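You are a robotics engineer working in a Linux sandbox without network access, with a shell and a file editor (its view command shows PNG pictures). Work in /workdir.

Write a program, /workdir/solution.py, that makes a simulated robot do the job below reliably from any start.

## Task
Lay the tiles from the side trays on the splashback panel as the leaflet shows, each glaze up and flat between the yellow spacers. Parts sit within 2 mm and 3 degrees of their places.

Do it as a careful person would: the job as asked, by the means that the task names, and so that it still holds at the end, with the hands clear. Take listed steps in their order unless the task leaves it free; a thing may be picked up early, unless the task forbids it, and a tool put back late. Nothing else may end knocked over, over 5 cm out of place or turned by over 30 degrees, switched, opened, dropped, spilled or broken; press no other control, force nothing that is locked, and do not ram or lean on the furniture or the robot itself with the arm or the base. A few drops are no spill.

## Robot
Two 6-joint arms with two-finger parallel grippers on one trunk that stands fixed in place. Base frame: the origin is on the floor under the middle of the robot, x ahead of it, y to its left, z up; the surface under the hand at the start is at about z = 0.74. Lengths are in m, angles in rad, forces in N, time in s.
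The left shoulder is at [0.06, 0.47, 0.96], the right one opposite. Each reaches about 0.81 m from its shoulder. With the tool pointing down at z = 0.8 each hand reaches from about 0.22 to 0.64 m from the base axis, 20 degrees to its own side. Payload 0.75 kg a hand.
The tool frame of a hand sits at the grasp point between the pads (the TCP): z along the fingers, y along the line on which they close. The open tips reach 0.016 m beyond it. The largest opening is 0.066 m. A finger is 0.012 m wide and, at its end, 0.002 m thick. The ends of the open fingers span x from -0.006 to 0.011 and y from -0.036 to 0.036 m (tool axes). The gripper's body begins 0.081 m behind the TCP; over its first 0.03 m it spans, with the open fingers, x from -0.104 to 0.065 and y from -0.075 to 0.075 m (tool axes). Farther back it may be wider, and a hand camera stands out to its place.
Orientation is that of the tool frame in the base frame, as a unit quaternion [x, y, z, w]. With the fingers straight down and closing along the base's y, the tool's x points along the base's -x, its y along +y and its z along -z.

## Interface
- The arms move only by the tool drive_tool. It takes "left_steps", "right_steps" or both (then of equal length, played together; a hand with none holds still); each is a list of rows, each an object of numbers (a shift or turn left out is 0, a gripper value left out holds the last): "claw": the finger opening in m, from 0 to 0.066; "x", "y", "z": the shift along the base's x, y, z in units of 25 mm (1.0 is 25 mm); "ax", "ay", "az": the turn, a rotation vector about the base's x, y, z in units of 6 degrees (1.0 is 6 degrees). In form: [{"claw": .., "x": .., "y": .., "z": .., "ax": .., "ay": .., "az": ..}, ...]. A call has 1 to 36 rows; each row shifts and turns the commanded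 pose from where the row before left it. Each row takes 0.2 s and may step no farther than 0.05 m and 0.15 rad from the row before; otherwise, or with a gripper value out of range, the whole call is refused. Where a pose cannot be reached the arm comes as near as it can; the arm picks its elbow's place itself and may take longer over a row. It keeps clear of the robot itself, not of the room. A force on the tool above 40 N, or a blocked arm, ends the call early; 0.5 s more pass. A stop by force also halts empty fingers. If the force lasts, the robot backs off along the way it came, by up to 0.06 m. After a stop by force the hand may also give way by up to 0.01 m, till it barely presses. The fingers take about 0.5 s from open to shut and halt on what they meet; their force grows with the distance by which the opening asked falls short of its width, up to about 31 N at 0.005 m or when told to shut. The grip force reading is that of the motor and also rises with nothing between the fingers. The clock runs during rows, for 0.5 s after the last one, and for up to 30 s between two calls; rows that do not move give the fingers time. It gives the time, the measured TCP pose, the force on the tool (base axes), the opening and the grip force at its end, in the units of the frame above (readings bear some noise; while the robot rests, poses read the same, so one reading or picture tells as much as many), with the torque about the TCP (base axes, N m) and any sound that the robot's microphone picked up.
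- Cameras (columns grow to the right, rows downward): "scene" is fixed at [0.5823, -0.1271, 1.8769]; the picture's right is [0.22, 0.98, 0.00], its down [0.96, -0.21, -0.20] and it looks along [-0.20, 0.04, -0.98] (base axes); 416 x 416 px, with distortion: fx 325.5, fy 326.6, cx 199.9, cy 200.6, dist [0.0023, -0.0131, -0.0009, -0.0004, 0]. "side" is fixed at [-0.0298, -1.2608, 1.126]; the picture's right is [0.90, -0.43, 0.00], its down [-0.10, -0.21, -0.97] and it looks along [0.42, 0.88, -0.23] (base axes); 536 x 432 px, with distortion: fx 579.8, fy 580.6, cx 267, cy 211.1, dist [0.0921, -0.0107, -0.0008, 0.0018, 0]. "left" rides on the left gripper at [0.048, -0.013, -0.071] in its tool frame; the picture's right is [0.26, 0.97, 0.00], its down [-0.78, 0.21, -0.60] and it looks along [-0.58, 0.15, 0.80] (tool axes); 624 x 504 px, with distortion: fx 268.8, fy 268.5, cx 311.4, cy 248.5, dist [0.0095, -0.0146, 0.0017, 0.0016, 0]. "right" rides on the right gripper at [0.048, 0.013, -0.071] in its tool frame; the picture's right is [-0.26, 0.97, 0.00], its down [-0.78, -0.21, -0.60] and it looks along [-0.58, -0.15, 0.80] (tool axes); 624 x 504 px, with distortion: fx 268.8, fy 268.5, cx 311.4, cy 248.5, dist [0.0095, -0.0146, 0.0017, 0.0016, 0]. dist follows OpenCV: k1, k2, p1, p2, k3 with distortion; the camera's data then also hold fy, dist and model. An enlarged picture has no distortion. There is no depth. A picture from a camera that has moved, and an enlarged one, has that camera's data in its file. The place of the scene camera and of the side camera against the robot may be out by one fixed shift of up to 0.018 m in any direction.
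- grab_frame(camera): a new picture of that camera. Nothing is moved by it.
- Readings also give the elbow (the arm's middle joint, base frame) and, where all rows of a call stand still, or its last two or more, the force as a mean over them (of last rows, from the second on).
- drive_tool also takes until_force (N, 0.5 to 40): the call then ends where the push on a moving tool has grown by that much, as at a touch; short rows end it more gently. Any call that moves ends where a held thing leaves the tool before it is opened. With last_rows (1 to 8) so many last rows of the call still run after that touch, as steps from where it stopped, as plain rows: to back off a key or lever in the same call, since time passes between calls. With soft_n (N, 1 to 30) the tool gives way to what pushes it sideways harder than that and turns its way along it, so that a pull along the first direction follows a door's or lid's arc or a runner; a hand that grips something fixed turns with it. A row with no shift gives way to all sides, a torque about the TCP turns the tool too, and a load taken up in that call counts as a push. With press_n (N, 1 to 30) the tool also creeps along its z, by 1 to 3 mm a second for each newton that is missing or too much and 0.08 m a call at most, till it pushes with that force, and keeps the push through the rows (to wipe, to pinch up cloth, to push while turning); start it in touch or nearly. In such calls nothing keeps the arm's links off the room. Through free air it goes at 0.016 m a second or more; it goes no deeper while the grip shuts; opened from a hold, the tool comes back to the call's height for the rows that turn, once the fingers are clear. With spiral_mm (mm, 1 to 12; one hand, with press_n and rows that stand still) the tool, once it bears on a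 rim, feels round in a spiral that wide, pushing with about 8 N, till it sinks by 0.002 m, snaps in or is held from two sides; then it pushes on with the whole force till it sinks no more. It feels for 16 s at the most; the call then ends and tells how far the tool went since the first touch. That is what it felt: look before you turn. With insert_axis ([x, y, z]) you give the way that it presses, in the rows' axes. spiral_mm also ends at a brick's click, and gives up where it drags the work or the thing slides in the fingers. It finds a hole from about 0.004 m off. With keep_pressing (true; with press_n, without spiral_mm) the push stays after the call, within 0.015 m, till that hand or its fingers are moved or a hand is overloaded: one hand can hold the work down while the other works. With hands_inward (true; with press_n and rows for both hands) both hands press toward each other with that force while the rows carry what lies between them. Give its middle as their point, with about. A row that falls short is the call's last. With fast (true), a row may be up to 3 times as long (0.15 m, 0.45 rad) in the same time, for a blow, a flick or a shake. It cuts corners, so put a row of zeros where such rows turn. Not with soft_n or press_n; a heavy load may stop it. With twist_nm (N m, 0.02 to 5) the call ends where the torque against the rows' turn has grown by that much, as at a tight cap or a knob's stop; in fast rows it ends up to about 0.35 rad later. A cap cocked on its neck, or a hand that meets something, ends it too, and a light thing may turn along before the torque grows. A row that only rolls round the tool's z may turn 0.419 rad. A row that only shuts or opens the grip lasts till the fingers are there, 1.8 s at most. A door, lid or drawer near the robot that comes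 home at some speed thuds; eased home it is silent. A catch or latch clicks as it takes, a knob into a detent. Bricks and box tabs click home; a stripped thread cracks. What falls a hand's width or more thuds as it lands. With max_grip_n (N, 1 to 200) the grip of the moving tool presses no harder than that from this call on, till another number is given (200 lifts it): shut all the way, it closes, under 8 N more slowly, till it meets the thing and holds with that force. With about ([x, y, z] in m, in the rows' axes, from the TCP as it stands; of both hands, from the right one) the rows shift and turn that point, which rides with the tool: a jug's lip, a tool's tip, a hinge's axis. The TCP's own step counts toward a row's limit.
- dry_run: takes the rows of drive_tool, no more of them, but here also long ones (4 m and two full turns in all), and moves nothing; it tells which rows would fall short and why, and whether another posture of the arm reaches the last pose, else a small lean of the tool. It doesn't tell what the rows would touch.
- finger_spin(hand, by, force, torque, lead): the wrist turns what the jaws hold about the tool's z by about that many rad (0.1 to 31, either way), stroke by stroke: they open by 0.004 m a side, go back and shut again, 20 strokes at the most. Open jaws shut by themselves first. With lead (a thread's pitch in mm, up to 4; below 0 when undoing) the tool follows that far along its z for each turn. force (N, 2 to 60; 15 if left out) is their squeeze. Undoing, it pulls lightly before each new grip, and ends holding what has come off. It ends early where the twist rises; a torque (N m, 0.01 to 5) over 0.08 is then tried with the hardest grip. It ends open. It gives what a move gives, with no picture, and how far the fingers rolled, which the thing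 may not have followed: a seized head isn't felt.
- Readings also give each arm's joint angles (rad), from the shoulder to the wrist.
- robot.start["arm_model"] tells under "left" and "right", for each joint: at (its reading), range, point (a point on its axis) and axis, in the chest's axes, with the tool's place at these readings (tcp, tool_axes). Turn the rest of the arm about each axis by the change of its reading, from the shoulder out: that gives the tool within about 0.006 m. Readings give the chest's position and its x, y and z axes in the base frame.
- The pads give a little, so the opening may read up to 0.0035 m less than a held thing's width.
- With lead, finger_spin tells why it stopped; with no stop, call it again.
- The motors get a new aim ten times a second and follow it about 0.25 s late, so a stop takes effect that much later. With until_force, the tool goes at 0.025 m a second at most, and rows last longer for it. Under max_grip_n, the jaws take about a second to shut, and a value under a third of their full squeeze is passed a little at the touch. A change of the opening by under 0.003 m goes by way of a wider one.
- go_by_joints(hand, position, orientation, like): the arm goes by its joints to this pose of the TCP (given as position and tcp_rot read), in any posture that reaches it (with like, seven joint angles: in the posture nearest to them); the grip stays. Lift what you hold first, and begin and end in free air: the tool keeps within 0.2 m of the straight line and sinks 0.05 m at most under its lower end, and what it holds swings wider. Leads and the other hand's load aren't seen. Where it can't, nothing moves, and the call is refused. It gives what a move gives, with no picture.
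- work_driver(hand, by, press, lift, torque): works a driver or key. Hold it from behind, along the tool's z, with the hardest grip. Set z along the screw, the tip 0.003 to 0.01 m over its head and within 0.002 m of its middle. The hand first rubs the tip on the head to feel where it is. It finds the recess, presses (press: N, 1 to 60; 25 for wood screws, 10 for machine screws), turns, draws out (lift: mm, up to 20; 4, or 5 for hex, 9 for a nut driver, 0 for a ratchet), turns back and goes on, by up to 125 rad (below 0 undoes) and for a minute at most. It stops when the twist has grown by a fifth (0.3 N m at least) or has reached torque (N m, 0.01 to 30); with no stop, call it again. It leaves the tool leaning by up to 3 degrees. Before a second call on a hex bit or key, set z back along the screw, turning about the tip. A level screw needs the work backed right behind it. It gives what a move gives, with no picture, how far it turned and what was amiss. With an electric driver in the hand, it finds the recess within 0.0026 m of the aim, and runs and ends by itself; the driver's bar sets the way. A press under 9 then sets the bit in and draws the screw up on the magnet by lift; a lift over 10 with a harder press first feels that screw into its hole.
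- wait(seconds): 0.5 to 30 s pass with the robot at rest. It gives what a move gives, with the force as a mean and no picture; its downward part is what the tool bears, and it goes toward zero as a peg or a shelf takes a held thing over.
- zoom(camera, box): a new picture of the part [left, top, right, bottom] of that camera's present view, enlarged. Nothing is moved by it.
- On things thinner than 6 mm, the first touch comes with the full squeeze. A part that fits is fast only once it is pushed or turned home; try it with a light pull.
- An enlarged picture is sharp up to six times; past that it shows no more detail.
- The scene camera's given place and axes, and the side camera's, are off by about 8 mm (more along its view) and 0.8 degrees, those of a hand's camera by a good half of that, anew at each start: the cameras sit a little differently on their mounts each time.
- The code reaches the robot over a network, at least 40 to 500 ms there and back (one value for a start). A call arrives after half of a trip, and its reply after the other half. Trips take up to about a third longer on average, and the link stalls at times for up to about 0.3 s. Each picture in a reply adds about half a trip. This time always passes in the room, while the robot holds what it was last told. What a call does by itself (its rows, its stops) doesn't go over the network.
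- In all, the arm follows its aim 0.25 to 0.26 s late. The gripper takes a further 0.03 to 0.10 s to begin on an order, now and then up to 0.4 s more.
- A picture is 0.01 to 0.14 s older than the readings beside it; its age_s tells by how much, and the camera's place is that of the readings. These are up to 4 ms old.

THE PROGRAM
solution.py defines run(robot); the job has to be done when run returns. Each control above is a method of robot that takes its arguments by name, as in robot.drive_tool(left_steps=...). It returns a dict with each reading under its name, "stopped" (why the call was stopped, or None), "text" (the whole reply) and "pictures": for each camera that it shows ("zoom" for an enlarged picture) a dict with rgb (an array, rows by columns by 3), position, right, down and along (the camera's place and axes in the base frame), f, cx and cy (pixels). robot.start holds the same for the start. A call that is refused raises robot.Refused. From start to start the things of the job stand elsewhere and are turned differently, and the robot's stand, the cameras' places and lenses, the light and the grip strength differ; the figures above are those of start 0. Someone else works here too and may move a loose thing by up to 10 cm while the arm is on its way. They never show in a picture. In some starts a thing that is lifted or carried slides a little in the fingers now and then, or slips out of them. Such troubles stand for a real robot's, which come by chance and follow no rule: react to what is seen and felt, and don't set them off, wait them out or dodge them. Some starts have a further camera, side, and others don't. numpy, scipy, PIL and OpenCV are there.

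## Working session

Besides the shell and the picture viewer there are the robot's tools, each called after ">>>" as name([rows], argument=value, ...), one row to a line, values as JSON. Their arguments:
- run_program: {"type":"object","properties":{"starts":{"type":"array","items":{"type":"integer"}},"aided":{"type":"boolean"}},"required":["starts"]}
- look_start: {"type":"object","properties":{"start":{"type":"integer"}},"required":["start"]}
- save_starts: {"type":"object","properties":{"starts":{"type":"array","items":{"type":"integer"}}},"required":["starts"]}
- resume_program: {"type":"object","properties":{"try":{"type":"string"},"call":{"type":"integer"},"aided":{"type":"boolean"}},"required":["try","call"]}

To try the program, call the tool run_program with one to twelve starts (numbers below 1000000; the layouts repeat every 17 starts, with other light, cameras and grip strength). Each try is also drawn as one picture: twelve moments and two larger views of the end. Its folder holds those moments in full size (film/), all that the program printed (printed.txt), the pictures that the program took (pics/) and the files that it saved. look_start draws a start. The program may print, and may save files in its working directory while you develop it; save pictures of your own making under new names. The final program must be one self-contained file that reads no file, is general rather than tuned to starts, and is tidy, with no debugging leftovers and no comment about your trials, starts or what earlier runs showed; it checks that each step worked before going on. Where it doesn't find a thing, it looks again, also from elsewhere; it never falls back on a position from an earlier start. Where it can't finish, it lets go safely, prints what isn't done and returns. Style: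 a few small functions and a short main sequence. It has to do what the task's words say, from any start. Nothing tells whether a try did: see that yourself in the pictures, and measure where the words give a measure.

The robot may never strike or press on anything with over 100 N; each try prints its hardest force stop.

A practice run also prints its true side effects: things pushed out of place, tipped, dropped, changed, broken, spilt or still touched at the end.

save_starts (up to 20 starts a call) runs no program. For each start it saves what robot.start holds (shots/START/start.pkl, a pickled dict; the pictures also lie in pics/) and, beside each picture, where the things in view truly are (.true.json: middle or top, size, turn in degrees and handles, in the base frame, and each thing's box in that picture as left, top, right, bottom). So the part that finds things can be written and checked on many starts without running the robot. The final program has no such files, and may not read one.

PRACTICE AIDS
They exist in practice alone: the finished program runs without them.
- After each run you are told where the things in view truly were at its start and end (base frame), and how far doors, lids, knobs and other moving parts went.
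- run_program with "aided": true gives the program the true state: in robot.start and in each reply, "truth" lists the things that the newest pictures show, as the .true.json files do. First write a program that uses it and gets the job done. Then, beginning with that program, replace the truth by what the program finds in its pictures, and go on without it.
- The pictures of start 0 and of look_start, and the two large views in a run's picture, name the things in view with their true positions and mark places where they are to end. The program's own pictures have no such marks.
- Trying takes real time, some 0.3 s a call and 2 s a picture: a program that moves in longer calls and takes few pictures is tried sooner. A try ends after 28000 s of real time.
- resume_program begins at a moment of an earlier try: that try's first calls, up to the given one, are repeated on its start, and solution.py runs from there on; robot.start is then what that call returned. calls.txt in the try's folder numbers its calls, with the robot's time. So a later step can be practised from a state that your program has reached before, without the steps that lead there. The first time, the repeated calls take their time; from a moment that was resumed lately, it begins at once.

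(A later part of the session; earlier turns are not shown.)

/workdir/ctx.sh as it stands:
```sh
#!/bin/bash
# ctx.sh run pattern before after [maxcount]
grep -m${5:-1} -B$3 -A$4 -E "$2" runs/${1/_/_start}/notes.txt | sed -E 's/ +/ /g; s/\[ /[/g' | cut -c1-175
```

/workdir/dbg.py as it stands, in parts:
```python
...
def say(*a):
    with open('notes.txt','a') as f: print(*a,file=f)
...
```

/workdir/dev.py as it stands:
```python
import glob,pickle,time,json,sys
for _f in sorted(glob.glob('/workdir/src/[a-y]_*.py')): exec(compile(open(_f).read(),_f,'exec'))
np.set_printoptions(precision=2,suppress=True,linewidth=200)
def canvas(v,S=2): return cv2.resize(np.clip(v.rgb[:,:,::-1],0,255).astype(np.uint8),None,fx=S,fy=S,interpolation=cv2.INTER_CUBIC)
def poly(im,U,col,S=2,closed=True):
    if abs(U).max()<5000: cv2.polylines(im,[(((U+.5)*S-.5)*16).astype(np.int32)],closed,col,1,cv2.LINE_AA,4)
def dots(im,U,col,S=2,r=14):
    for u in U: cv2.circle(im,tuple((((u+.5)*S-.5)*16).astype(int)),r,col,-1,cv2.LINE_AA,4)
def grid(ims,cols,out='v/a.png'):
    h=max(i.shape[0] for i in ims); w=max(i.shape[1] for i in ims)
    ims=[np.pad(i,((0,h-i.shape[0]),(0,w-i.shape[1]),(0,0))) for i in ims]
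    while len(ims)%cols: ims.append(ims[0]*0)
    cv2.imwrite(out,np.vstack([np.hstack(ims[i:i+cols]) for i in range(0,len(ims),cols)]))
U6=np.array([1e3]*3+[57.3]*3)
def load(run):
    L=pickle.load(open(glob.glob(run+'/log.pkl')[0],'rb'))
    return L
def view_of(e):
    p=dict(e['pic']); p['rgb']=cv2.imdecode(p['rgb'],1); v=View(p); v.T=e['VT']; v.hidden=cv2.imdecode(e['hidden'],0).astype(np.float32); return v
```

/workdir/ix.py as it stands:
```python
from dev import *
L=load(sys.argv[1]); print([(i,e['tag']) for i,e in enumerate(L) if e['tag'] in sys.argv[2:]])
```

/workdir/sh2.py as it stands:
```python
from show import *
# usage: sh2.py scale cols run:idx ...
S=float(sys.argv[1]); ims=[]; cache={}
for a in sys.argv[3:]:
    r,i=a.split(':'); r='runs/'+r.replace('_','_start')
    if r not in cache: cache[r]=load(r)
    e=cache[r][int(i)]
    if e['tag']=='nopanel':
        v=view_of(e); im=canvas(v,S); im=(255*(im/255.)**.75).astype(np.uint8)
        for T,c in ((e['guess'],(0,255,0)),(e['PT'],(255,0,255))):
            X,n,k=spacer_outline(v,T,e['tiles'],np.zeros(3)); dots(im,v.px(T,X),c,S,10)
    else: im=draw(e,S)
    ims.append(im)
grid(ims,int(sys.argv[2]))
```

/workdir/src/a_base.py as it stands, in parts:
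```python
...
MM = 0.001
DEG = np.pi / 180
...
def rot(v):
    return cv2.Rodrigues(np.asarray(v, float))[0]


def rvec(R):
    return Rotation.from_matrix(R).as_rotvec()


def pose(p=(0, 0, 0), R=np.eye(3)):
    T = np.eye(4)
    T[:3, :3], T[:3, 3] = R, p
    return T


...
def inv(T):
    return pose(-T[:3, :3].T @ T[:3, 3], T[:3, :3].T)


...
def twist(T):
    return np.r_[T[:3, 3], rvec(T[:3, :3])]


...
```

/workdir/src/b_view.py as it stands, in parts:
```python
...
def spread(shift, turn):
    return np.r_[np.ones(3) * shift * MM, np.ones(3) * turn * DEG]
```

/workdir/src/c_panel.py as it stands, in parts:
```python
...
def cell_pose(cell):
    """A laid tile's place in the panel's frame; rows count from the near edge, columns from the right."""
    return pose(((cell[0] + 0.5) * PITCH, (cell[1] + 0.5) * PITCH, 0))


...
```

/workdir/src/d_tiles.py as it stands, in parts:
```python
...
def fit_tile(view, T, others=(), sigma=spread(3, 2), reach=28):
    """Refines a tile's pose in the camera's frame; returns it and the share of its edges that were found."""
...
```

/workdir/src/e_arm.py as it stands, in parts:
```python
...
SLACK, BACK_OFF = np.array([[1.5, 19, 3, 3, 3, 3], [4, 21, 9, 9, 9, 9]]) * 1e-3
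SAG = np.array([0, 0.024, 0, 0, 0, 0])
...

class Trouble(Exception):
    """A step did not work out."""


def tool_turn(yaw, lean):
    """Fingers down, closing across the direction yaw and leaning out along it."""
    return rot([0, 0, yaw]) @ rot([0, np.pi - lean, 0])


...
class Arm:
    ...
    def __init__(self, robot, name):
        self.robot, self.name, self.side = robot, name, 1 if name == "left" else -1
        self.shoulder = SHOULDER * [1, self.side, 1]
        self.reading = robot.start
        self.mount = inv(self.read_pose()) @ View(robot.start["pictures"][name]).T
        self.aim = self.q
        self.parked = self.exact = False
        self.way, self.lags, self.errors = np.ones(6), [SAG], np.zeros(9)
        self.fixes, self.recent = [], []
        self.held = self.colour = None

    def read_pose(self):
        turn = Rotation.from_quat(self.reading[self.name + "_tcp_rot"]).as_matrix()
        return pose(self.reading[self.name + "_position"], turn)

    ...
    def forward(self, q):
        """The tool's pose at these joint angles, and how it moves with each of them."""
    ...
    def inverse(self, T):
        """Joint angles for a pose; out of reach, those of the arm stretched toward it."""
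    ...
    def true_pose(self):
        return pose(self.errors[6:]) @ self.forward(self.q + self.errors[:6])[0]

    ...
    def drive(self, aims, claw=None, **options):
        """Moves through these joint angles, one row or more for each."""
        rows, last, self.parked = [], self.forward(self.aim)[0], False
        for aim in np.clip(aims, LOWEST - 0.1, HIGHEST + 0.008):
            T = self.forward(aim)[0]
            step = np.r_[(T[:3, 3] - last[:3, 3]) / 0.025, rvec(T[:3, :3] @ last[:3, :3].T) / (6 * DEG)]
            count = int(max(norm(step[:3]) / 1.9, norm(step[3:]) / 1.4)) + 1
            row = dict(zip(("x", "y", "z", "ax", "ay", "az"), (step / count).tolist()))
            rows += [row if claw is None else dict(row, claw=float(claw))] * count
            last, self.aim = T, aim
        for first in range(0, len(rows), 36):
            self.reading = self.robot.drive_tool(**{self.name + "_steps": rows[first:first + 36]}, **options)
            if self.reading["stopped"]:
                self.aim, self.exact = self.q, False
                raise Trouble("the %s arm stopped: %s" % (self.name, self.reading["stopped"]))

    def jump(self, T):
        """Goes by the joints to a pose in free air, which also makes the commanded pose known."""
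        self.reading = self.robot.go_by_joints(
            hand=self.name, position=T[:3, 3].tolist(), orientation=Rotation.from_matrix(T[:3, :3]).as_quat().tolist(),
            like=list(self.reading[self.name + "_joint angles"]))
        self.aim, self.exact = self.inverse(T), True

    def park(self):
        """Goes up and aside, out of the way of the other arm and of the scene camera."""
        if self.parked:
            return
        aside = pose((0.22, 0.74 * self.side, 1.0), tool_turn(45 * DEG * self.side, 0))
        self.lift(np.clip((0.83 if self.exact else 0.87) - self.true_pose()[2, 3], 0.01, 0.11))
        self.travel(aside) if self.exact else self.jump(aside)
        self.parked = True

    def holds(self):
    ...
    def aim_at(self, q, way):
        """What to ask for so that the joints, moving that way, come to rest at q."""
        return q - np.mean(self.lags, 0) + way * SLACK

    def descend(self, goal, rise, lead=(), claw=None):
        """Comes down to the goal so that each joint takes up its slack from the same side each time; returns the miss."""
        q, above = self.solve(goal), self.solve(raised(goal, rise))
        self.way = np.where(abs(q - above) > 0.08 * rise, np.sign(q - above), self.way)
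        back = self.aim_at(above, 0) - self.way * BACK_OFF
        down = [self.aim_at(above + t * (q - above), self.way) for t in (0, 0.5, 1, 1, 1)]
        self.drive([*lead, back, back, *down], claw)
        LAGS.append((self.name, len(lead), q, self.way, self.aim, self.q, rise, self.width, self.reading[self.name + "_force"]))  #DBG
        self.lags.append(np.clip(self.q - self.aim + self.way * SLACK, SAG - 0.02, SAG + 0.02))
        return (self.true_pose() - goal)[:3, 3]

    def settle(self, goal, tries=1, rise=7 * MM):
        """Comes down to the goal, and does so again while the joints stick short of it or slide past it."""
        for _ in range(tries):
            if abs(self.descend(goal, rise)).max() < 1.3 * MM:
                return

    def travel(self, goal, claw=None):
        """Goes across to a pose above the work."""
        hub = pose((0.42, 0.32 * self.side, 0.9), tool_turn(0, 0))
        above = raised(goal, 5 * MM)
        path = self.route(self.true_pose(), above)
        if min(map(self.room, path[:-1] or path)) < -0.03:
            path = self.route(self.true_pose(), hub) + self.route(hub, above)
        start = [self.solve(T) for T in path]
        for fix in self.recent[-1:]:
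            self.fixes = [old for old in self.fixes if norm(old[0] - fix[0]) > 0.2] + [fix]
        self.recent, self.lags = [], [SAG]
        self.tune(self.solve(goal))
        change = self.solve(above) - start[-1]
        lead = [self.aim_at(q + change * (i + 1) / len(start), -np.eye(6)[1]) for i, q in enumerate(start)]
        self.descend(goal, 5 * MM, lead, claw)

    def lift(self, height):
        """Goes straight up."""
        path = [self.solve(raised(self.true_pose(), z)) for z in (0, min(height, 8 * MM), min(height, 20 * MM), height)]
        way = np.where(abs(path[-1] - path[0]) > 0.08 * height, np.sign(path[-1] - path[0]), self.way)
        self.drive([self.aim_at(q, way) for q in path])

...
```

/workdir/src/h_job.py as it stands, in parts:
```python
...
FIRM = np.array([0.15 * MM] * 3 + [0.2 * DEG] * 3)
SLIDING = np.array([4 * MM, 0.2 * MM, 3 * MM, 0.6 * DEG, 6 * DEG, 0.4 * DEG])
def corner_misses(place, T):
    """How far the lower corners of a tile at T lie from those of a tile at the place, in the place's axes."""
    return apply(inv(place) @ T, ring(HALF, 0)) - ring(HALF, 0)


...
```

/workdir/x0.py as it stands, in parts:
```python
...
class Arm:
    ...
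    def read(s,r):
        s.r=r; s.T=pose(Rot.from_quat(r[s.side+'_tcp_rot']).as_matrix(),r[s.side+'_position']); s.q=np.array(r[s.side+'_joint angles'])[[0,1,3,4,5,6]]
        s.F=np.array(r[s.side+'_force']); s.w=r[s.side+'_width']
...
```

```bash
cd /workdir && cat > t10.py <<'EOF'
from dev import *
for run in sorted(glob.glob('runs/013_*')+glob.glob('runs/012_*')):
    L=load(run); col=None; rows=[]
    for i,e in enumerate(L):
        if e['tag'] in('pick','examine'): col=e['colour']
        if e['tag']!='laid': continue
        v=view_of(e); C=cell_pose(e['cell']); P=e['T']
        T,share=fit_tile(v,P@C,[inv(C)@X for X in e['laid']],spread(1.5,2))
        m=corner_misses(P@C,T)*1e3
        bad=share<.8 or abs(m[:,:2]).max()>1.1 or abs(m[:,2]).max()>1.2
        if bad or col=='black': print(run[5:],i,col,e['cell'],'%.2f'%share,twist(inv(P@C)@T)*U6,'aside %.2f z %.2f %.2f'%(abs(m[:,:2]).max(),m[:,2].min(),m[:,2].max()),'<<<'*int(bad))
EOF
python3 t10.py
```

```text
012_start0 57 white (2, 5) 0.94 [-0.54 -0.25  1.06  0.45 -0.6   0.24] aside 0.65 z 0.62 1.50 <<<
012_start0 92 black (1, 4) 0.95 [ 0.68  0.26 -0.4  -0.14 -0.55 -0.06] aside 0.71 z -0.68 -0.11 
012_start0 114 blue (1, 5) 0.75 [ 1.56 -0.4  -2.6   0.28  0.77  0.06] aside 1.59 z -3.04 -2.16 <<<
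012_start13 47 white (2, 5) 0.97 [ 0.86 -0.65 -1.4  -0.27 -0.39 -0.24] aside 0.96 z -1.67 -1.12 <<<
012_start13 87 black (1, 4) 0.84 [ 0.51  0.33 -0.42 -0.2  -0.64 -0.12] aside 0.56 z -0.77 -0.06 
012_start13 102 black (1, 2) 0.86 [-0.04 -0.36 -0.28 -0.01 -0.21 -0.  ] aside 0.36 z -0.38 -0.19 
012_start4 96 black (1, 4) 0.94 [-0.03  0.28  0.05 -0.28 -0.12 -0.74] aside 0.59 z -0.12 0.22 
012_start4 116 black (1, 2) 0.94 [ 0.13 -0.46 -0.25  0.19 -0.49  0.06] aside 0.48 z -0.53 0.04 
012_start4 159 black (1, 0) 0.95 [-0.13  0.09 -0.06  0.07 -0.3  -0.12] aside 0.18 z -0.22 0.09 
012_start9 78 black (1, 4) 0.99 [ 0.51  0.09 -0.13 -0.31 -0.57  0.57] aside 0.76 z -0.50 0.24 
012_start9 108 black (1, 2) 0.89 [ 0.41 -0.49 -0.16  0.17 -0.39  0.07] aside 0.52 z -0.40 0.07 
012_start9 134 black (1, 0) 0.94 [ 0.37 -0.45 -0.13  0.09 -0.41  0.05] aside 0.47 z -0.34 0.08 
013_start0 64 black (1, 4) 0.87 [ 0.3  -0.06 -0.18 -0.05 -0.39 -0.12] aside 0.35 z -0.36 0.00 
013_start1 64 black (1, 4) 0.98 [-0.06  0.21 -0.13  0.   -0.37 -0.03] aside 0.22 z -0.29 0.03 
013_start1 104 black (1, 2) 0.87 [ 0.14 -0.54 -0.47  0.28 -0.47  0.43] aside 0.72 z -0.79 -0.16 
013_start1 129 black (1, 0) 0.87 [ 0.05 -0.49 -0.43 -0.3  -0.52 -0.09] aside 0.52 z -0.78 -0.09 
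013_start13 104 black (1, 4) 0.85 [ 0.17  0.43 -0.52 -0.14 -0.66 -0.08] aside 0.46 z -0.85 -0.18 
013_start13 173 black (1, 2) 0.86 [-0.01 -0.35 -0.49 -0.06 -0.49 -0.06] aside 0.37 z -0.72 -0.26 
013_start13 178 black (1, 2) 0.71 [ 0.29 -0.46 -0.84 -0.35  0.97  0.03] aside 0.47 z -1.39 -0.29 <<<
013_start13 186 black (1, 2) 0.88 [-0.46 -0.25 -0.58 -0.43 -0.09 -0.04] aside 0.48 z -0.79 -0.36 
013_start13 195 blue (1, 5) 0.79 [ 0.65  0.03 -0.65  0.26  0.51 -0.11] aside 0.70 z -0.97 -0.33 <<<
013_start13 207 blue (1, 1) 0.77 [ 0.6  -0.61 -0.36 -0.17  0.3   0.02] aside 0.62 z -0.56 -0.16 <<<
013_start13 222 black (1, 0) 0.88 [ 0.17 -0.43 -0.6  -0.27 -0.61  0.18] aside 0.50 z -0.96 -0.23 
013_start2 105 black (1, 2) 0.88 [-0.1  -0.43 -0.09  0.15 -0.44  0.28] aside 0.55 z -0.34 0.15 
013_start2 114 black (1, 4) 0.85 [-0.01  0.47 -0.61  0.22 -0.52  0.09] aside 0.51 z -0.91 -0.30 
013_start2 151 black (1, 0) 0.98 [-0.02 -0.44 -0.44 -0.46 -0.56  0.01] aside 0.45 z -0.86 -0.01 
013_start3 89 black (1, 4) 0.92 [ 0.7  -0.03 -0.4  -0.28 -0.47 -0.06] aside 0.73 z -0.72 -0.08 
013_start3 117 black (1, 2) 0.94 [ 0.71 -0.55 -0.53 -0.05 -0.47  0.01] aside 0.71 z -0.74 -0.31 
013_start3 160 black (1, 0) 0.89 [-0.02 -0.43 -0.44 -0.07 -0.58 -0.04] aside 0.45 z -0.71 -0.16 
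013_start5 91 black (1, 4) 0.96 [ 0.08  0.58 -0.25 -0.49 -0.25 -0.4 ] aside 0.75 z -0.56 0.06 
013_start5 121 black (1, 2) 0.90 [ 0.08 -0.47 -0.34  0.23 -0.46  0.25] aside 0.57 z -0.63 -0.05 
013_start5 149 black (1, 0) 0.96 [ 0.31 -0.38 -0.25 -0.23 -0.35  0.06] aside 0.41 z -0.50 -0.01 
```

```bash
cd /workdir && ./ctx.sh 013_3 "does not lie flat" 12 24 1; grep -c "laid" runs/01[23]*/notes.txt; grep -h " laid" runs/01[0123]*/notes.txt | sed -E 's/ +/ /g; s/\[ /[/g' | awk '{print}' | python3 -c "
import sys,re,numpy as np
R=[]
for l in sys.stdin:
    m=re.findall(r'\[([^\]]*)\]',l)
    R.append([float(l.split()[1])]+[float(x) for x in m[-1].split()])
R=np.array(R);np.set_printoptions(precision=2,suppress=True);print(len(R));print(np.percentile(R,[0,2,10,50,90,98,100],axis=0))
print(R[(R[:,3]>1)|(np.hypot(R[:,4],R[:,5])>1.2)])"
```

```text
MOVE (1, 2) black right direct [368.88 0. 0. ] lean 18 back 1 t 403.2
 spot 1.00 [0.68 2.02 2.09 0.37 1.02 0.23] 0.54
 pick 0 1.00 [-1.93 -1.37 -0.03] [0.44 0.33 0.15] black [27. 38. 32.] [57. 55. 45.] [-1.3, -1.9, 5.4]
 pick 1 0.98 [-0.18 -0.73 0.59] [0.29 -0.03 0.26] black [30. 41. 35.] [62. 59. 48.] [-1.0, -1.2, 4.1]
 held 0.98 0.00 [0.19 -0.12 0.5 -0.17 -0.35 -0.1 ] depth 4.9 0.047
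 held 0.98 0.00 [0. -0.03 0.04 0. -0.08 0.03] depth 4.9 0.047
 lay 0 roll 0 panel 0.92 [1. 0.85 137. ] [-3.96 -1.96 -3.35 -0.21 0.47 0.25] aside 4.07 above 0.0 [2.1, 1.3, 4.3] 1.008
 held 0.90 0.97 [-0. -0.01 0.04 0. -0.05 -0.02] depth 4.9 0.047
 lay 1 roll 0 panel 0.97 [1. 0.94 82. ] [-4.33 -2.22 -4.03 -0.71 0.63 0.07] aside 4.36 above -0.4 [-7.4, -7.5, 3.6] 1.042
 held 0.89 0.96 [-0.02 -0.03 0.05 0. -0.08 0.02] depth 4.9 0.047
 lay 2 roll 0 panel 0.97 [1. 0.94 108. ] [0.39 0.51 1.07 0.16 -0.42 -0.23] aside 0.60 above 4.4 [1.4, 0.2, 3.7] 1.052
 laid 0.85 panel 0.86 [1. 0.72 128. ] [-0.42 1.08 3.53 -0.54 -2.5 -0.31] black
TROUBLE a tile does not lie flat 554.0
survey 9 whi*0.506,-0.108(0.66 2.05 1.01) unshown []
MOVE (1, 2) black right stage [505.91 -107.7 0. ] lean 18 back 1 t 562.1
 examine 0.92 [-5.98 2.78 9.85 -0.52 3.33 -0.62]
 on panel [73.31 131.43 9.75 -0.59 3.32 -0.06]
MOVE (1, 2) black right stage [499.55 -105.49 -0.55] lean 18 back 1 t 571.3
 spot 1.00 [0.7 0.37 0.31 -0.17 0.05 -0.17] 0.12
 pick 0 0.85 [-1.85 0.47 1.04] [-0.64 0.09 -0.37] white [61. 63. 64.] [59. 52. 42.] [-0.3, 0.9, 5.4]
 pick 1 0.70 [-0.61 -0.9 -0.78] [-0.39 0.1 -0.4 ] black [46. 47. 46.] [54. 49. 39.] [-3.5, -3.4, 4.2]
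TROUBLE the fingers closed on nothing 587.0
survey 9 whi*0.506,-0.108(0.66 2.05 1.00) unshown []
MOVE (1, 2) black right stage [505.91 -107.7 90.01] lean 18 back 1 t 594.7
 examine 0.82 [1.41 2.04 7.78 0.59 -1.88 -0.32]
 on panel [78.33 126.38 7.6 1.98 -0.98 90.53]
 laid 0.89 panel 0.95 [0.99 0.91 145. ] [0.31 -0.4 -0.6 -0.46 -0.19 -0.03] white
MOVE (1, 1) blue left stage [446. 344.33 0. ] lean 14 back 2 t 522.3
 spot 1.00 [-0.01 4.78 0.54 0.1 -0.01 1.34] 0.55
 pick 0 0.97 [0.39 -0.34 0.73] [0. 0.64 -0.33] blue [20. 33. 58.] [47. 42. 36.] [1.3, -1.1, 5.1]
 pick 1 1.00 [-0.6 -0.05 0.49] [-0.03 0.18 0.08] blue [16. 27. 48.] [43. 39. 32.] [2.2, 0.8, 4.8]
 held 1.00 0.00 [0.11 -0.05 0.26 -0.02 0.01 0.08] depth 4.8 0.047
TROUBLE the left arm stopped: stopped in row 13 (left hand): the held thing left the tool; the commanded pose is now the measured one 629.7
survey 8 blu*0.366,0.015(0.68 1.27 1.75) unshown []
MOVE (1, 1) blue right direct [366.37 15.33 0. ] lean 18 back 1 t 613.3
 examine 1.00 [-1.26 2.34 -2.04 0.03 0.66 -0.39]
 on panel [-62.17 253.45 -19.04 0.02 0.66 0.1 ]
runs/012_start0/notes.txt:9
runs/012_start13/notes.txt:9
runs/012_start4/notes.txt:18
runs/012_start9/notes.txt:18
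runs/013_start0/notes.txt:9
runs/013_start1/notes.txt:18
runs/013_start13/notes.txt:21
runs/013_start2/notes.txt:18
runs/013_start3/notes.txt:19
runs/013_start5/notes.txt:17Traceback (most recent call last):
  File "<string>", line 6, in <module>
    R.append([float(l.split()[1])]+[float(x) for x in m[-1].split()])
              ~~~~~^^^^^^^^^^^^^^
ValueError: could not convert string to float: 'a'
```

```bash
cd /workdir && python3 - <<'EOF'
from dev import *
L=load('runs/013_start3')
print([(i,e['tag']) for i,e in enumerate(L) if 100<i<120])
EOF
```

```text
[(101, 'held'), (102, 'lay'), (103, 'lay'), (104, 'lay'), (105, 'laid'), (106, 'spot'), (107, 'pick'), (108, 'pick'), (109, 'held'), (110, 'spot'), (111, 'pick'), (112, 'pick'), (113, 'held'), (114, 'lay'), (115, 'lay'), (116, 'lay'), (117, 'laid'), (118, 'survey'), (119, 'survey')]
```

```bash
cd /workdir && python3 ix.py 'runs/013_start3' laid examine | head; python3 - <<'EOF'
from dev import *
L=load('runs/013_start3')
for i,e in enumerate(L):
    if e['tag']=='laid': print(i,e['cell'],twist(inv(e['T']@cell_pose(e['cell']))@e['H'])*U6)
EOF
cat show.py
```

```text
[(10, 'examine'), (19, 'examine'), (27, 'laid'), (39, 'laid'), (47, 'laid'), (52, 'examine'), (65, 'laid'), (73, 'laid'), (81, 'laid'), (89, 'laid'), (97, 'laid'), (105, 'laid'), (117, 'laid'), (121, 'examine'), (128, 'examine'), (129, 'laid'), (137, 'examine'), (146, 'laid'), (160, 'laid'), (168, 'laid'), (178, 'laid'), (187, 'laid'), (197, 'laid'), (207, 'laid'), (215, 'laid')]
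27 (2, 4) [ 0.14 -0.07 -0.12  0.01 -0.06  0.02]
39 (2, 5) [-0.14  0.05 -0.15 -0.14 -0.19 -0.17]
47 (2, 3) [-0.17 -0.62 -0.17 -0.1  -0.19  0.03]
65 (2, 2) [-0.27 -0.51 -0.13 -0.13 -0.25  0.07]
73 (2, 1) [-0.16 -0.61 -0.18 -0.05 -0.31  0.08]
81 (2, 0) [-0.25 -0.44  0.15 -0.07 -0.09  0.34]
89 (1, 4) [ 0.72 -0.02 -0.42 -0.3  -0.49 -0.08]
97 (1, 5) [ 0.33  0.23 -0.4  -0.21 -0.36 -0.56]
105 (1, 3) [ 0.67 -0.34 -0.17 -0.12  0.16 -0.52]
117 (1, 2) [-0.42  1.08  3.53 -0.54 -2.5  -0.31]
129 (1, 2) [ 0.31 -0.4  -0.6  -0.46 -0.19 -0.03]
146 (1, 1) [ 0.23 -0.5  -0.44  0.01 -0.37  0.34]
160 (1, 0) [-0.02 -0.43 -0.44 -0.07 -0.58 -0.04]
168 (0, 4) [-0.13 -0.3  -0.04  0.01 -0.31  0.27]
178 (0, 5) [ 0.58 -0.07 -0.09 -0.02  0.2   0.3 ]
187 (0, 3) [-0.31 -0.61 -0.04 -0.18 -0.14 -0.07]
197 (0, 2) [-0.1  -0.52 -0.26 -0.19 -0.34  0.06]
207 (0, 1) [ 0.11 -0.64 -0.18 -0.06 -0.36  0.06]
215 (0, 0) [ 0.22 -0.26  0.33  0.21 -0.18 -0.08]
from dev import *
def draw(e,S=1.5):
    v=view_of(e); im=canvas(v,S); im=(255*(im/255.)**.75).astype(np.uint8)
    T=e['H'] if 'H' in e else e.get('T')
    if T is not None and 'colour' in e:
        X,n,k,_=tile_outline(v,T); dots(im,v.px(T,X),(0,0,255),S,12)
    if 'cell' in e:
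        X,n,k=spacer_outline(v,e['T'],e['laid']+[inv(e['T'])@e['H']],np.zeros(3)); dots(im,v.px(e['T'],X),(255,0,255),S,10)
    cv2.putText(im,'%s %s'%(e['tag'],e.get('h','')),(5,20),0,.7,(0,255,0),2)
    return im
if __name__=='__main__':
    L=load(sys.argv[1]); S=float(sys.argv[2]); cols=int(sys.argv[3])
    if len(sys.argv)==4: print([(i,e['tag']) for i,e in enumerate(L)])
    else: grid([draw(L[int(i)],S) for i in sys.argv[4:]],cols)
```

```bash
cd /workdir && python3 sh2.py 1.1 2 013_3:116 013_3:117 013_3:121 013_3:129
```

```text
(no output)
```

View /workdir/v/a.png

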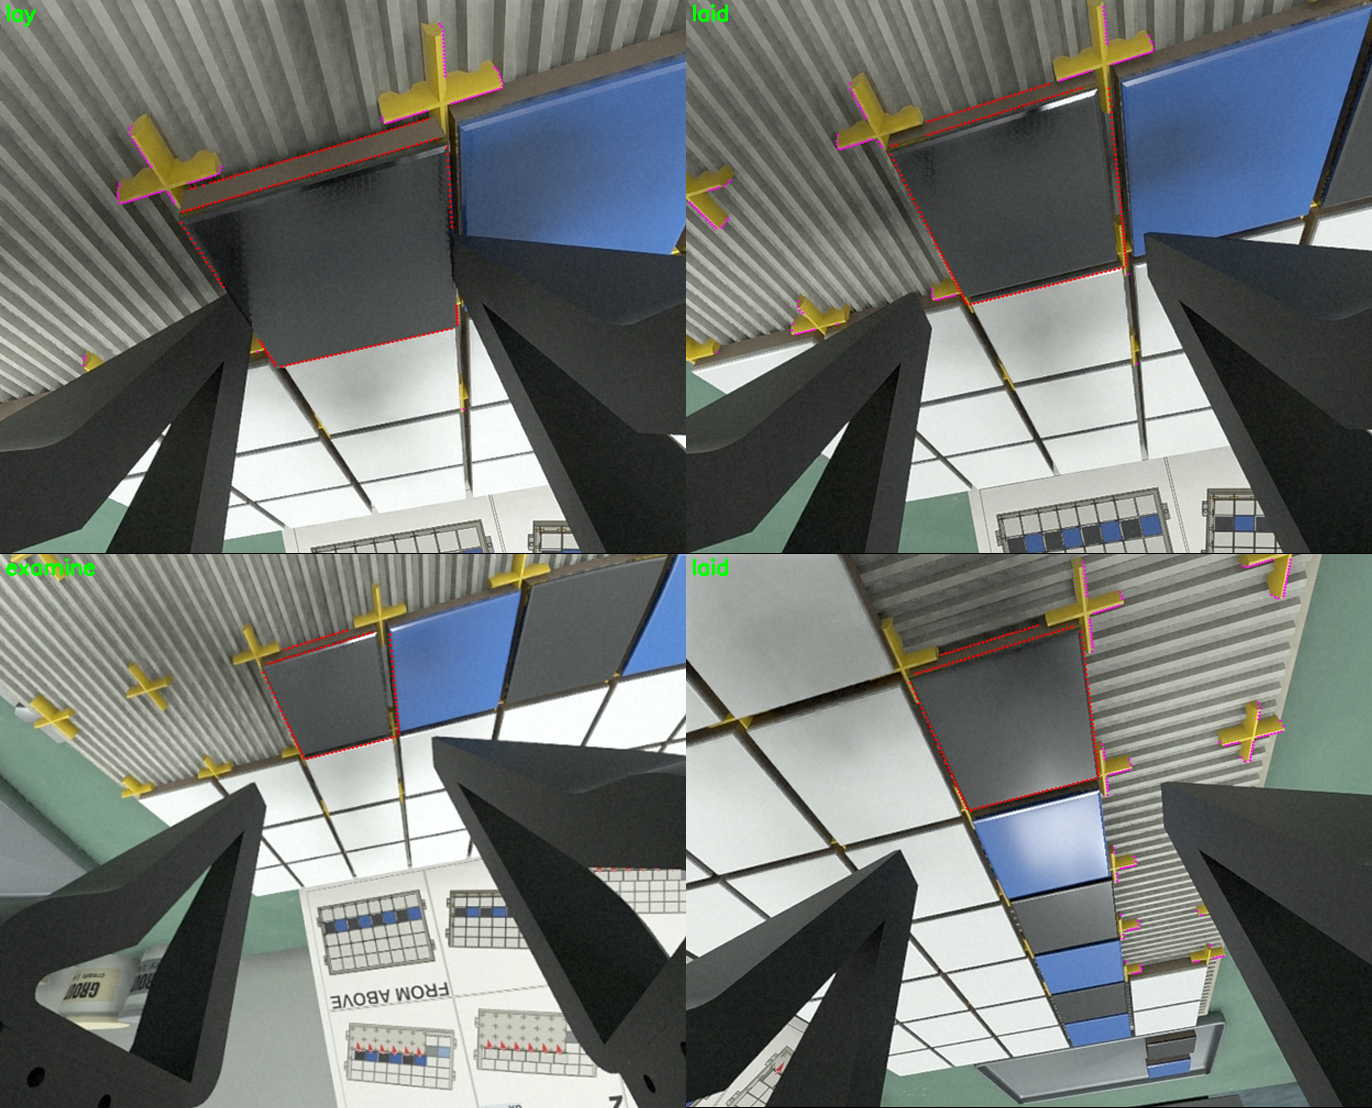

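```bash
cd /workdir && for r in 0 1 2 3 5 13; do echo "== $r"; ./ctx.sh 013_$r "cannot be laid|lost from sight|not where it was|not made out" 4 1 4; done
```

```text
== 0
TROUBLE a tile did not go between the spacers 740.1
survey 9 bla*0.361,-0.007(0.68 1.64 1.02) unshown []
MOVE (1, 2) black right direct [360.95 -7.22 0. ] lean 18 back 1 t 758.7
 examine 0.32 [6.16 -7.78 8.06 0.02 -1.95 0.84]
TROUBLE a stray tile was not made out 768.5
survey 9 whi*0.371,-0.073(0.52 1.89 1.01) unshown []
== 1
== 2
 held 0.64 0.64 [-0.87 0.15 1.67 -0.47 -8.88 -0.02] depth 7.2 0.0471
 lay 3 roll -2 panel 1.00 [1. 1. 110.] [-1.51 0.49 3.3 -0.81 -9.3 0.29] aside 1.92 above 11.0 [-5.1, 7.8, 5.5] 1.363
 held 0.75 0.75 [-1.12 0.08 1.56 -0.5 -2.74 -0.02] depth 8.8 0.0471
 lay 4 roll -8 panel 0.95 [0.99 0.92 145. ] [-1.82 -0.93 1.51 -0.58 -2.62 -0.32] aside 1.98 above 8.3 [3.1, -5.5, 5.1] 1.356
TROUBLE a tile cannot be laid as it is held 501.9
survey 11 bla*0.358,-0.001(0.73 1.93 1.00) unshown []
== 3
 lay 2 roll 0 panel 0.95 [1. 0.89 108. ] [-0.12 -0.45 -3.15 -0.2 -0. -0.07] aside 0.48 above 0.1 [12.1, 14.2, 4.1] 1.324
 laid 1.00 panel 0.92 [1. 0.83 105. ] [-0.17 -0.62 -0.17 -0.1 -0.19 0.03] white
MOVE (2, 2) white right direct [534. -395.17 -18. ] lean 18 back 1 t 277.1
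 spot 0.17 [0.24 -0.03 0.15 -0.03 -0. 0.04] 0.51
TROUBLE a tile is not where it was 281.9
survey 15 whi*0.590,-0.410(0.51 2.09 0.99) unshown []
== 5
 held 1.00 0.00 [0.21 0. 0.27 -0.08 -0.06 -0.08] depth 5.2 0.047
MOVE (2, 5) white left direct [381.82 0. 0. ] lean 30 back -0 t 61.6
 spot 1.00 [-11.54 3.82 0.05 -1.11 0.25 0.39] 1.51
 pick 0 0.16 [-0.77 1.62 -4.28] [-0.23 0.29 0.12] black [66. 86. 71.] [67. 88. 74.] [-2.8, 7.0, 4.1]
TROUBLE a tile was lost from sight 219.8
survey 17 whi*0.373,0.065(0.74 2.10 1.08) unshown []
== 13
 laid 0.94 panel 0.93 [1. 0.87 49. ] [0.14 -0.01 -0.51 0.14 -0.19 -0.07] white
MOVE (2, 1) white right direct [502.5 -389.06 12. ] lean 18 back 1 t 195.7
 spot 1.00 [-0.47 -2.36 -1.11 0.12 -0.08 1.77] 0.51
 pick 0 0.00 [-2.25 0.51 -0.71] [0. 0. -0.] black [106. 114. 112.] [108. 117. 114.] [-0.5, 0.7, 4.7]
TROUBLE a tile was lost from sight 243.5
survey 14 whi*0.581,-0.418(0.59 2.08 1.08) unshown []
--
 pick 2 0.97 [0.28 1.13 -1.42] [-0.05 -0.02 0.04] blue [15. 26. 45.] [43. 37. 29.] [-17.7, 6.7, 5.3]
 held 1.00 0.00 [0.04 0.03 -0.12 -0.29 0.01 0.05] depth 6.3 0.0468
 held 0.53 0.53 [-2.03 -0.05 2.95 0.12 -8.2 0.02] depth 9.6 0.0468
 lay 0 roll 0 panel 0.96 [0.96 0.96 171. ] [-4.83 4.2 0.16 -0.11 -7.92 0.15] aside 5.12 above 8.0 [-0.9, 0.0, 4.5] 1.317
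TROUBLE a tile cannot be laid as it is held 354.4
survey 12 blu*0.366,0.000(0.73 2.02 1.08) unshown []
```

```bash
cd /workdir && cat > t11.py <<'EOF'
from dev import *
for run in sorted(glob.glob('runs/013_*')+glob.glob('runs/012_*')):
    L=load(run); H=None
    for i,e in enumerate(L):
        if e['tag']=='held': H=e['T']
        if e['tag']!='lay': continue
        v=view_of(e)
        T,s=fit_tile(v,H,sigma=FIRM,reach=6)
        if s<.75:
            res=[]
            for a in(0,-12,12):
                G=H@pose((0,0,7*MM),rot([0,a*DEG,0]))@pose((0,0,-7*MM))
                T2,s2=fit_tile(v,G,sigma=SLIDING,reach=45)
                res.append((s2,T2))
            print(run[5:],i,'%.2f'%s,*['| %.2f %s'%(s2,(twist(inv(H)@T2)*U6)[[0,2,4]]) for s2,T2 in res])
            s2,T2=max(res,key=lambda r:r[0])
            if s2>s+.15: H=T2
EOF
python3 t11.py
```

```text
012_start13 52 0.04 | 0.87 [-0.88 -3.64  3.71] | 0.55 [  1.05   4.25 -16.62] | 0.87 [-0.9  -3.64  3.8 ]
012_start13 54 0.60 | 0.82 [ 0.1   0.23 -1.42] | 0.82 [ 0.22  0.16 -1.66] | 0.82 [ 0.07  0.23 -1.3 ]
013_start0 29 0.12 | 0.99 [-0.58  0.52  2.42] | 0.74 [ 0.07  1.3  -0.53] | 0.99 [-0.6   0.54  2.46]
013_start0 37 0.74 | 0.82 [-0.36  0.38  0.15] | 0.82 [-0.34  0.4   0.05] | 0.82 [-0.38  0.37  0.23]
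013_start0 38 0.72 | 0.83 [-0.39  0.42  0.12] | 0.83 [-0.36  0.45 -0.01] | 0.83 [-0.41  0.4   0.23]
013_start0 47 0.13 | 0.81 [ 0.52 -0.07 -4.66] | 0.81 [ 0.55 -0.07 -4.77] | 0.49 [-1.99  1.53  1.48]
013_start0 75 0.34 | 0.99 [-0.64  0.79  2.42] | 0.64 [0.42 0.37 3.39] | 0.99 [-0.67  0.81  2.45]
013_start0 107 0.36 | 0.90 [-0.8   1.76  0.69] | 0.44 [0.35 1.3  1.69] | 0.90 [-0.86  1.81  0.74]
013_start0 143 0.73 | 0.96 [-0.14  0.73 -0.35] | 0.96 [-0.08  0.68 -0.4 ] | 0.96 [-0.2   0.78 -0.28]
013_start1 165 0.74 | 0.99 [-0.36  0.19  1.26] | 0.99 [-0.35  0.17  1.24] | 0.99 [-0.38  0.2   1.29]
013_start13 10 0.74 | 0.91 [-0.41  0.27  0.56] | 0.84 [-0.35  0.33  0.32] | 0.97 [-0.49  0.22  0.8 ]
013_start13 17 0.69 | 0.69 [-0.27 -0.02  0.02] | 0.50 [  3.16   2.94 -10.72] | 0.69 [-0.32 -0.03  0.11]
013_start13 19 0.74 | 0.77 [-0.34  0.12 -0.13] | 0.79 [-0.21  0.2  -0.46] | 0.75 [-0.43  0.07  0.11]
013_start13 29 0.75 | 0.81 [-0.45  0.46  1.  ] | 0.81 [-0.42  0.47  0.9 ] | 0.81 [-0.48  0.46  1.1 ]
013_start13 30 0.74 | 0.79 [-0.43  0.49  0.89] | 0.79 [-0.39  0.5   0.76] | 0.79 [-0.47  0.5   1.  ]
013_start13 31 0.75 | 0.82 [-0.46  0.52  1.02] | 0.82 [-0.44  0.52  0.94] | 0.82 [-0.49  0.53  1.1 ]
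013_start13 73 0.07 | 0.76 [ 0.12 -2.64  0.39] | 0.76 [ 0.17 -2.66  0.36] | 0.76 [ 0.08 -2.62  0.41]
013_start13 85 0.59 | 1.00 [-0.4   0.53  1.61] | 0.69 [1.01 0.53 0.39] | 1.00 [-0.41  0.55  1.64]
013_start13 119 0.64 | 0.95 [-0.28  0.7  -0.28] | 0.61 [ 0.46  0.86 -2.67] | 0.95 [-0.32  0.74 -0.21]
013_start13 120 0.70 | 0.83 [ 0.12  0.43 -0.44] | 0.77 [ 0.33  0.21 -0.7 ] | 0.81 [ 0.04  0.51 -0.34]
013_start13 121 0.68 | 0.74 [ 0.57 -0.07 -1.17] | 0.73 [ 0.69 -0.19 -1.34] | 0.86 [ 0.28  0.24 -0.8 ]
013_start13 122 0.72 | 0.95 [-0.58 -0.02  1.64] | 0.48 [ 0.22 -0.47  2.41] | 0.90 [-0.74  0.16  1.87]
013_start13 124 0.63 | 0.87 [0.2  0.4  0.23] | 0.87 [0.25 0.35 0.16] | 0.88 [0.16 0.44 0.29]
013_start13 125 0.55 | 0.90 [-0.02 -0.03 -0.64] | 0.85 [ 0.14 -0.18 -0.85] | 0.91 [-0.16  0.11 -0.46]
013_start13 140 0.69 | 0.90 [-0.19  0.71 -0.39] | 0.90 [-0.08  0.6  -0.53] | 0.91 [-0.28  0.79 -0.27]
013_start13 142 0.45 | 0.94 [-0.78  0.72  2.95] | 0.40 [0.65 1.68 0.07] | 0.95 [-0.82  0.77  3.01]
013_start13 143 0.67 | 0.90 [-0.05 -0.27  1.28] | 0.90 [ 0.05 -0.37  1.15] | 0.90 [-0.13 -0.18  1.4 ]
013_start13 144 0.41 | 0.92 [-0.19  0.17  1.12] | 0.91 [ 0.01 -0.02  0.9 ] | 0.92 [-0.28  0.25  1.21]
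013_start13 145 0.68 | 0.90 [ 0.54  0.18 -0.8 ] | 0.89 [ 0.6   0.14 -0.87] | 0.90 [ 0.48  0.24 -0.73]
013_start13 146 0.63 | 0.86 [-0.65 -0.08  1.41] | 0.84 [-0.42 -0.3   1.18] | 0.88 [-1.01  0.27  1.77]
013_start13 147 0.45 | 0.94 [ 0.07 -0.09  0.99] | 0.94 [ 0.17 -0.17  0.89] | 0.94 [-0.04  0.02  1.11]
013_start13 148 0.55 | 0.87 [ 0.17 -0.15  0.44] | 0.87 [ 0.24 -0.21  0.36] | 0.90 [ 0.02 -0.02  0.58]
013_start2 19 0.05 | 0.87 [ 1.17 -0.43 -7.7 ] | 0.87 [ 1.19 -0.44 -7.74] | 0.51 [-0.17  0.83 -5.17]
013_start2 40 0.73 | 0.85 [-0.29  0.39  0.01] | 0.86 [-0.26  0.39 -0.08] | 0.86 [-0.32  0.4   0.1 ]
013_start2 61 0.72 | 0.78 [-0.15  0.39 -0.35] | 0.75 [ 0.01  0.26 -0.56] | 0.80 [-0.76  1.    0.29]
013_start2 62 0.69 | 0.73 [-0.04  0.28 -0.47] | 0.73 [ 0.01  0.26 -0.62] | 0.71 [-0.1   0.28 -0.28]
013_start2 86 0.08 | 0.93 [ 1.3  -0.31 -7.02] | 0.91 [ 1.39 -0.35 -7.08] | 0.54 [-3.17  1.88 -4.24]
013_start2 87 0.08 | 0.94 [  2.08  -0.2  -11.52] | 0.94 [  2.12  -0.22 -11.57] | 0.48 [ 1.69  0.78 -8.41]
013_start2 88 0.17 | 0.83 [ 0.65 -0.06 -5.43] | 0.84 [ 0.68 -0.08 -5.5 ] | 0.65 [-2.59  3.14 -1.  ]
013_start2 102 0.46 | 0.88 [-0.25  1.09  0.41] | 0.47 [0.63 0.67 1.25] | 0.86 [-0.33  1.17  0.5 ]
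013_start2 112 0.47 | 0.89 [ 0.1   0.01 -1.54] | 0.89 [ 0.13 -0.02 -1.6 ] | 0.54 [ 0.49  0.01 -0.39]
013_start2 125 0.07 | 1.00 [-0.99  0.45  6.49] | 0.61 [ 1.6   2.31 -0.29] | 1.00 [-1.    0.46  6.52]
013_start2 148 0.69 | 0.97 [-0.21  0.59 -0.34] | 0.91 [ 0.08  0.26 -0.73] | 0.97 [-0.24  0.62 -0.29]
013_start2 158 0.67 | 1.00 [-0.36  0.88  0.11] | 1.00 [-0.35  0.87  0.07] | 1.00 [-0.39  0.9   0.16]
013_start2 161 0.09 | 1.00 [-0.91  1.14  6.11] | 0.48 [ 0.5   2.24 -3.18] | 1.00 [-0.93  1.15  6.14]
013_start2 171 0.68 | 0.99 [-0.39  0.92 -0.11] | 0.99 [-0.38  0.91 -0.16] | 1.00 [-0.41  0.93 -0.07]
013_start2 183 0.64 | 0.93 [-0.48  0.55  0.65] | 0.87 [0.23 0.09 0.23] | 0.93 [-0.5   0.57  0.67]
013_start2 185 0.13 | 0.94 [-0.56  0.4   2.81] | 0.88 [ 0.11 -0.02  2.46] | 0.94 [-0.6   0.42  2.84]
013_start2 189 0.29 | 0.93 [-0.15  0.2   1.02] | 0.90 [0.2  0.01 0.85] | 0.93 [-0.19  0.22  1.05]
013_start3 173 0.42 | 0.99 [-0.62 -2.28  4.76] | 0.58 [ 0.33 -1.4   1.7 ] | 0.99 [-0.65 -2.26  4.78]
013_start3 175 0.14 | 1.00 [-0.65  0.04  2.44] | 1.00 [-0.61  0.02  2.42] | 1.00 [-0.69  0.06  2.46]
013_start5 107 0.74 | 0.96 [-0.33  0.06  0.85] | 0.96 [-0.3   0.05  0.83] | 0.96 [-0.33  0.06  0.86]
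013_start5 120 0.23 | 0.92 [ 0.38 -0.03 -3.58] | 0.94 [ 0.53 -0.17 -3.77] | 0.93 [ 0.22  0.13 -3.36]
013_start5 156 0.10 | 1.00 [-0.92  0.12  5.58] | 0.42 [-0.57  1.36 -1.47] | 1.00 [-0.95  0.14  5.61]
```

```bash
cd /workdir && cp -r src src_013 && python3 - <<'EOF'
import re
def sub(path, old, new, count=1):
    s=open(path).read()
    assert old in s, (path, old)
    open(path,'w').write(s.replace(old,new,count))
E='src/e_arm.py'
sub(E,'''class Trouble(Exception):
    """A step did not work out."""
''','''class Trouble(Exception):
    """A step did not work out."""


class ForceStop(Trouble):
    """The arm stopped on its force reading, which the joints' friction alone can raise that far."""
''')
sub(E,'''        self.aim = self.q
        self.parked = self.exact = False
        self.way, self.lags, self.errors = np.ones(6), [SAG], np.zeros(9)
        self.fixes, self.recent = [], []
        self.held = self.colour = None
''','''        self.aim, self.way, self.pressed, self.parked = self.q, np.ones(6), 0.0, False
        self.errors, self.fixes, self.recent = np.zeros(9), [], []
        self.tile = self.held = None
''')
sub(E,'''            if self.reading["stopped"]:
                self.aim, self.exact = self.q, False
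                raise Trouble("the %s arm stopped: %s" % (self.name, self.reading["stopped"]))

    def jump(self, T):
        """Goes by the joints to a pose in free air, which also makes the commanded pose known."""
        self.reading = self.robot.go_by_joints(
            hand=self.name, position=T[:3, 3].tolist(), orientation=Rotation.from_matrix(T[:3, :3]).as_quat().tolist(),
            like=list(self.reading[self.name + "_joint angles"]))
        self.aim, self.exact = self.inverse(T), True

    def park(self):
        """Goes up and aside, out of the way of the other arm and of the scene camera."""
        if self.parked:
            return
        aside = pose((0.22, 0.74 * self.side, 1.0), tool_turn(45 * DEG * self.side, 0))
        self.lift(np.clip((0.83 if self.exact else 0.87) - self.true_pose()[2, 3], 0.01, 0.11))
        self.travel(aside) if self.exact else self.jump(aside)
        self.parked = True
''','''            why = self.reading["stopped"]
            if why:
                self.aim = self.q
                raise (ForceStop if "force" in why else Trouble)(why)

    def park(self):
        """Goes up and aside, out of the way of the other arm and of the scene camera."""
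        if not self.parked:
            self.lift(np.clip(0.83 - self.true_pose()[2, 3], 0.01, 0.09))
            self.travel(pose((0.22, 0.74 * self.side, 1.0), tool_turn(45 * DEG * self.side, 0)))
            self.parked = True
''')
sub(E,'''        return q - np.mean(self.lags, 0) + way * SLACK
''','''        return q - SAG + way * SLACK

    def absorb(self, q):
        """Allows from now on for half of what the arm rests off q, but never for more than a light push downward."""
        aim, wanted, seen = self.forward(self.aim)[0], self.forward(q)[0], self.read_pose()
        shift = (seen - wanted)[:3, 3] / 2
        shift[2] = min(shift[2], 4 * MM - self.pressed)
        self.pressed += shift[2]
        self.aim = self.inverse(pose(aim[:3, 3] + shift, rot(rvec(seen[:3, :3] @ wanted[:3, :3].T) / 2) @ aim[:3, :3]))
''')
sub(E,'''        down = [self.aim_at(above + t * (q - above), self.way) for t in (0, 0.5, 1, 1, 1)]
        self.drive([*lead, back, back, *down], claw)
''','''        down = [self.aim_at(above + t * (q - above), self.way) for t in (0, 0.5, 1, 1, 1)]
        self.drive([*lead, back, back, (back + down[0]) / 2, *down], claw)
''')
sub(E,'''        self.lags.append(np.clip(self.q - self.aim + self.way * SLACK, SAG - 0.02, SAG + 0.02))
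''','''        self.absorb(q)
''')
sub(E,'''        for _ in range(tries):
            if abs(self.descend(goal, rise)).max() < 1.3 * MM:
                return
''','''        for _ in range(tries):
            try:
                miss = self.descend(goal, rise)
            except ForceStop:
                say("FORCE STOP", self.reading["stopped"], self.q)  #DBG
                miss = self.descend(goal, rise)
            if abs(miss).max() < 1.3 * MM:
                return
''')
sub(E,'''        self.recent, self.lags = [], [SAG]
''','''        self.recent, self.pressed = [], -np.inf
''')
sub(E,'''        self.descend(goal, 5 * MM, lead, claw)
''','''        self.descend(goal, 5 * MM, lead, claw)
        self.pressed = 0.0
''')
EOF
grep -n "self.aim = " src/e_arm.py
```

```text
145:            last, self.aim = T, aim
150:                self.aim = self.q
185:        self.aim = self.inverse(pose(aim[:3, 3] + shift, rot(rvec(seen[:3, :3] @ wanted[:3, :3].T) / 2) @ aim[:3, :3]))
```

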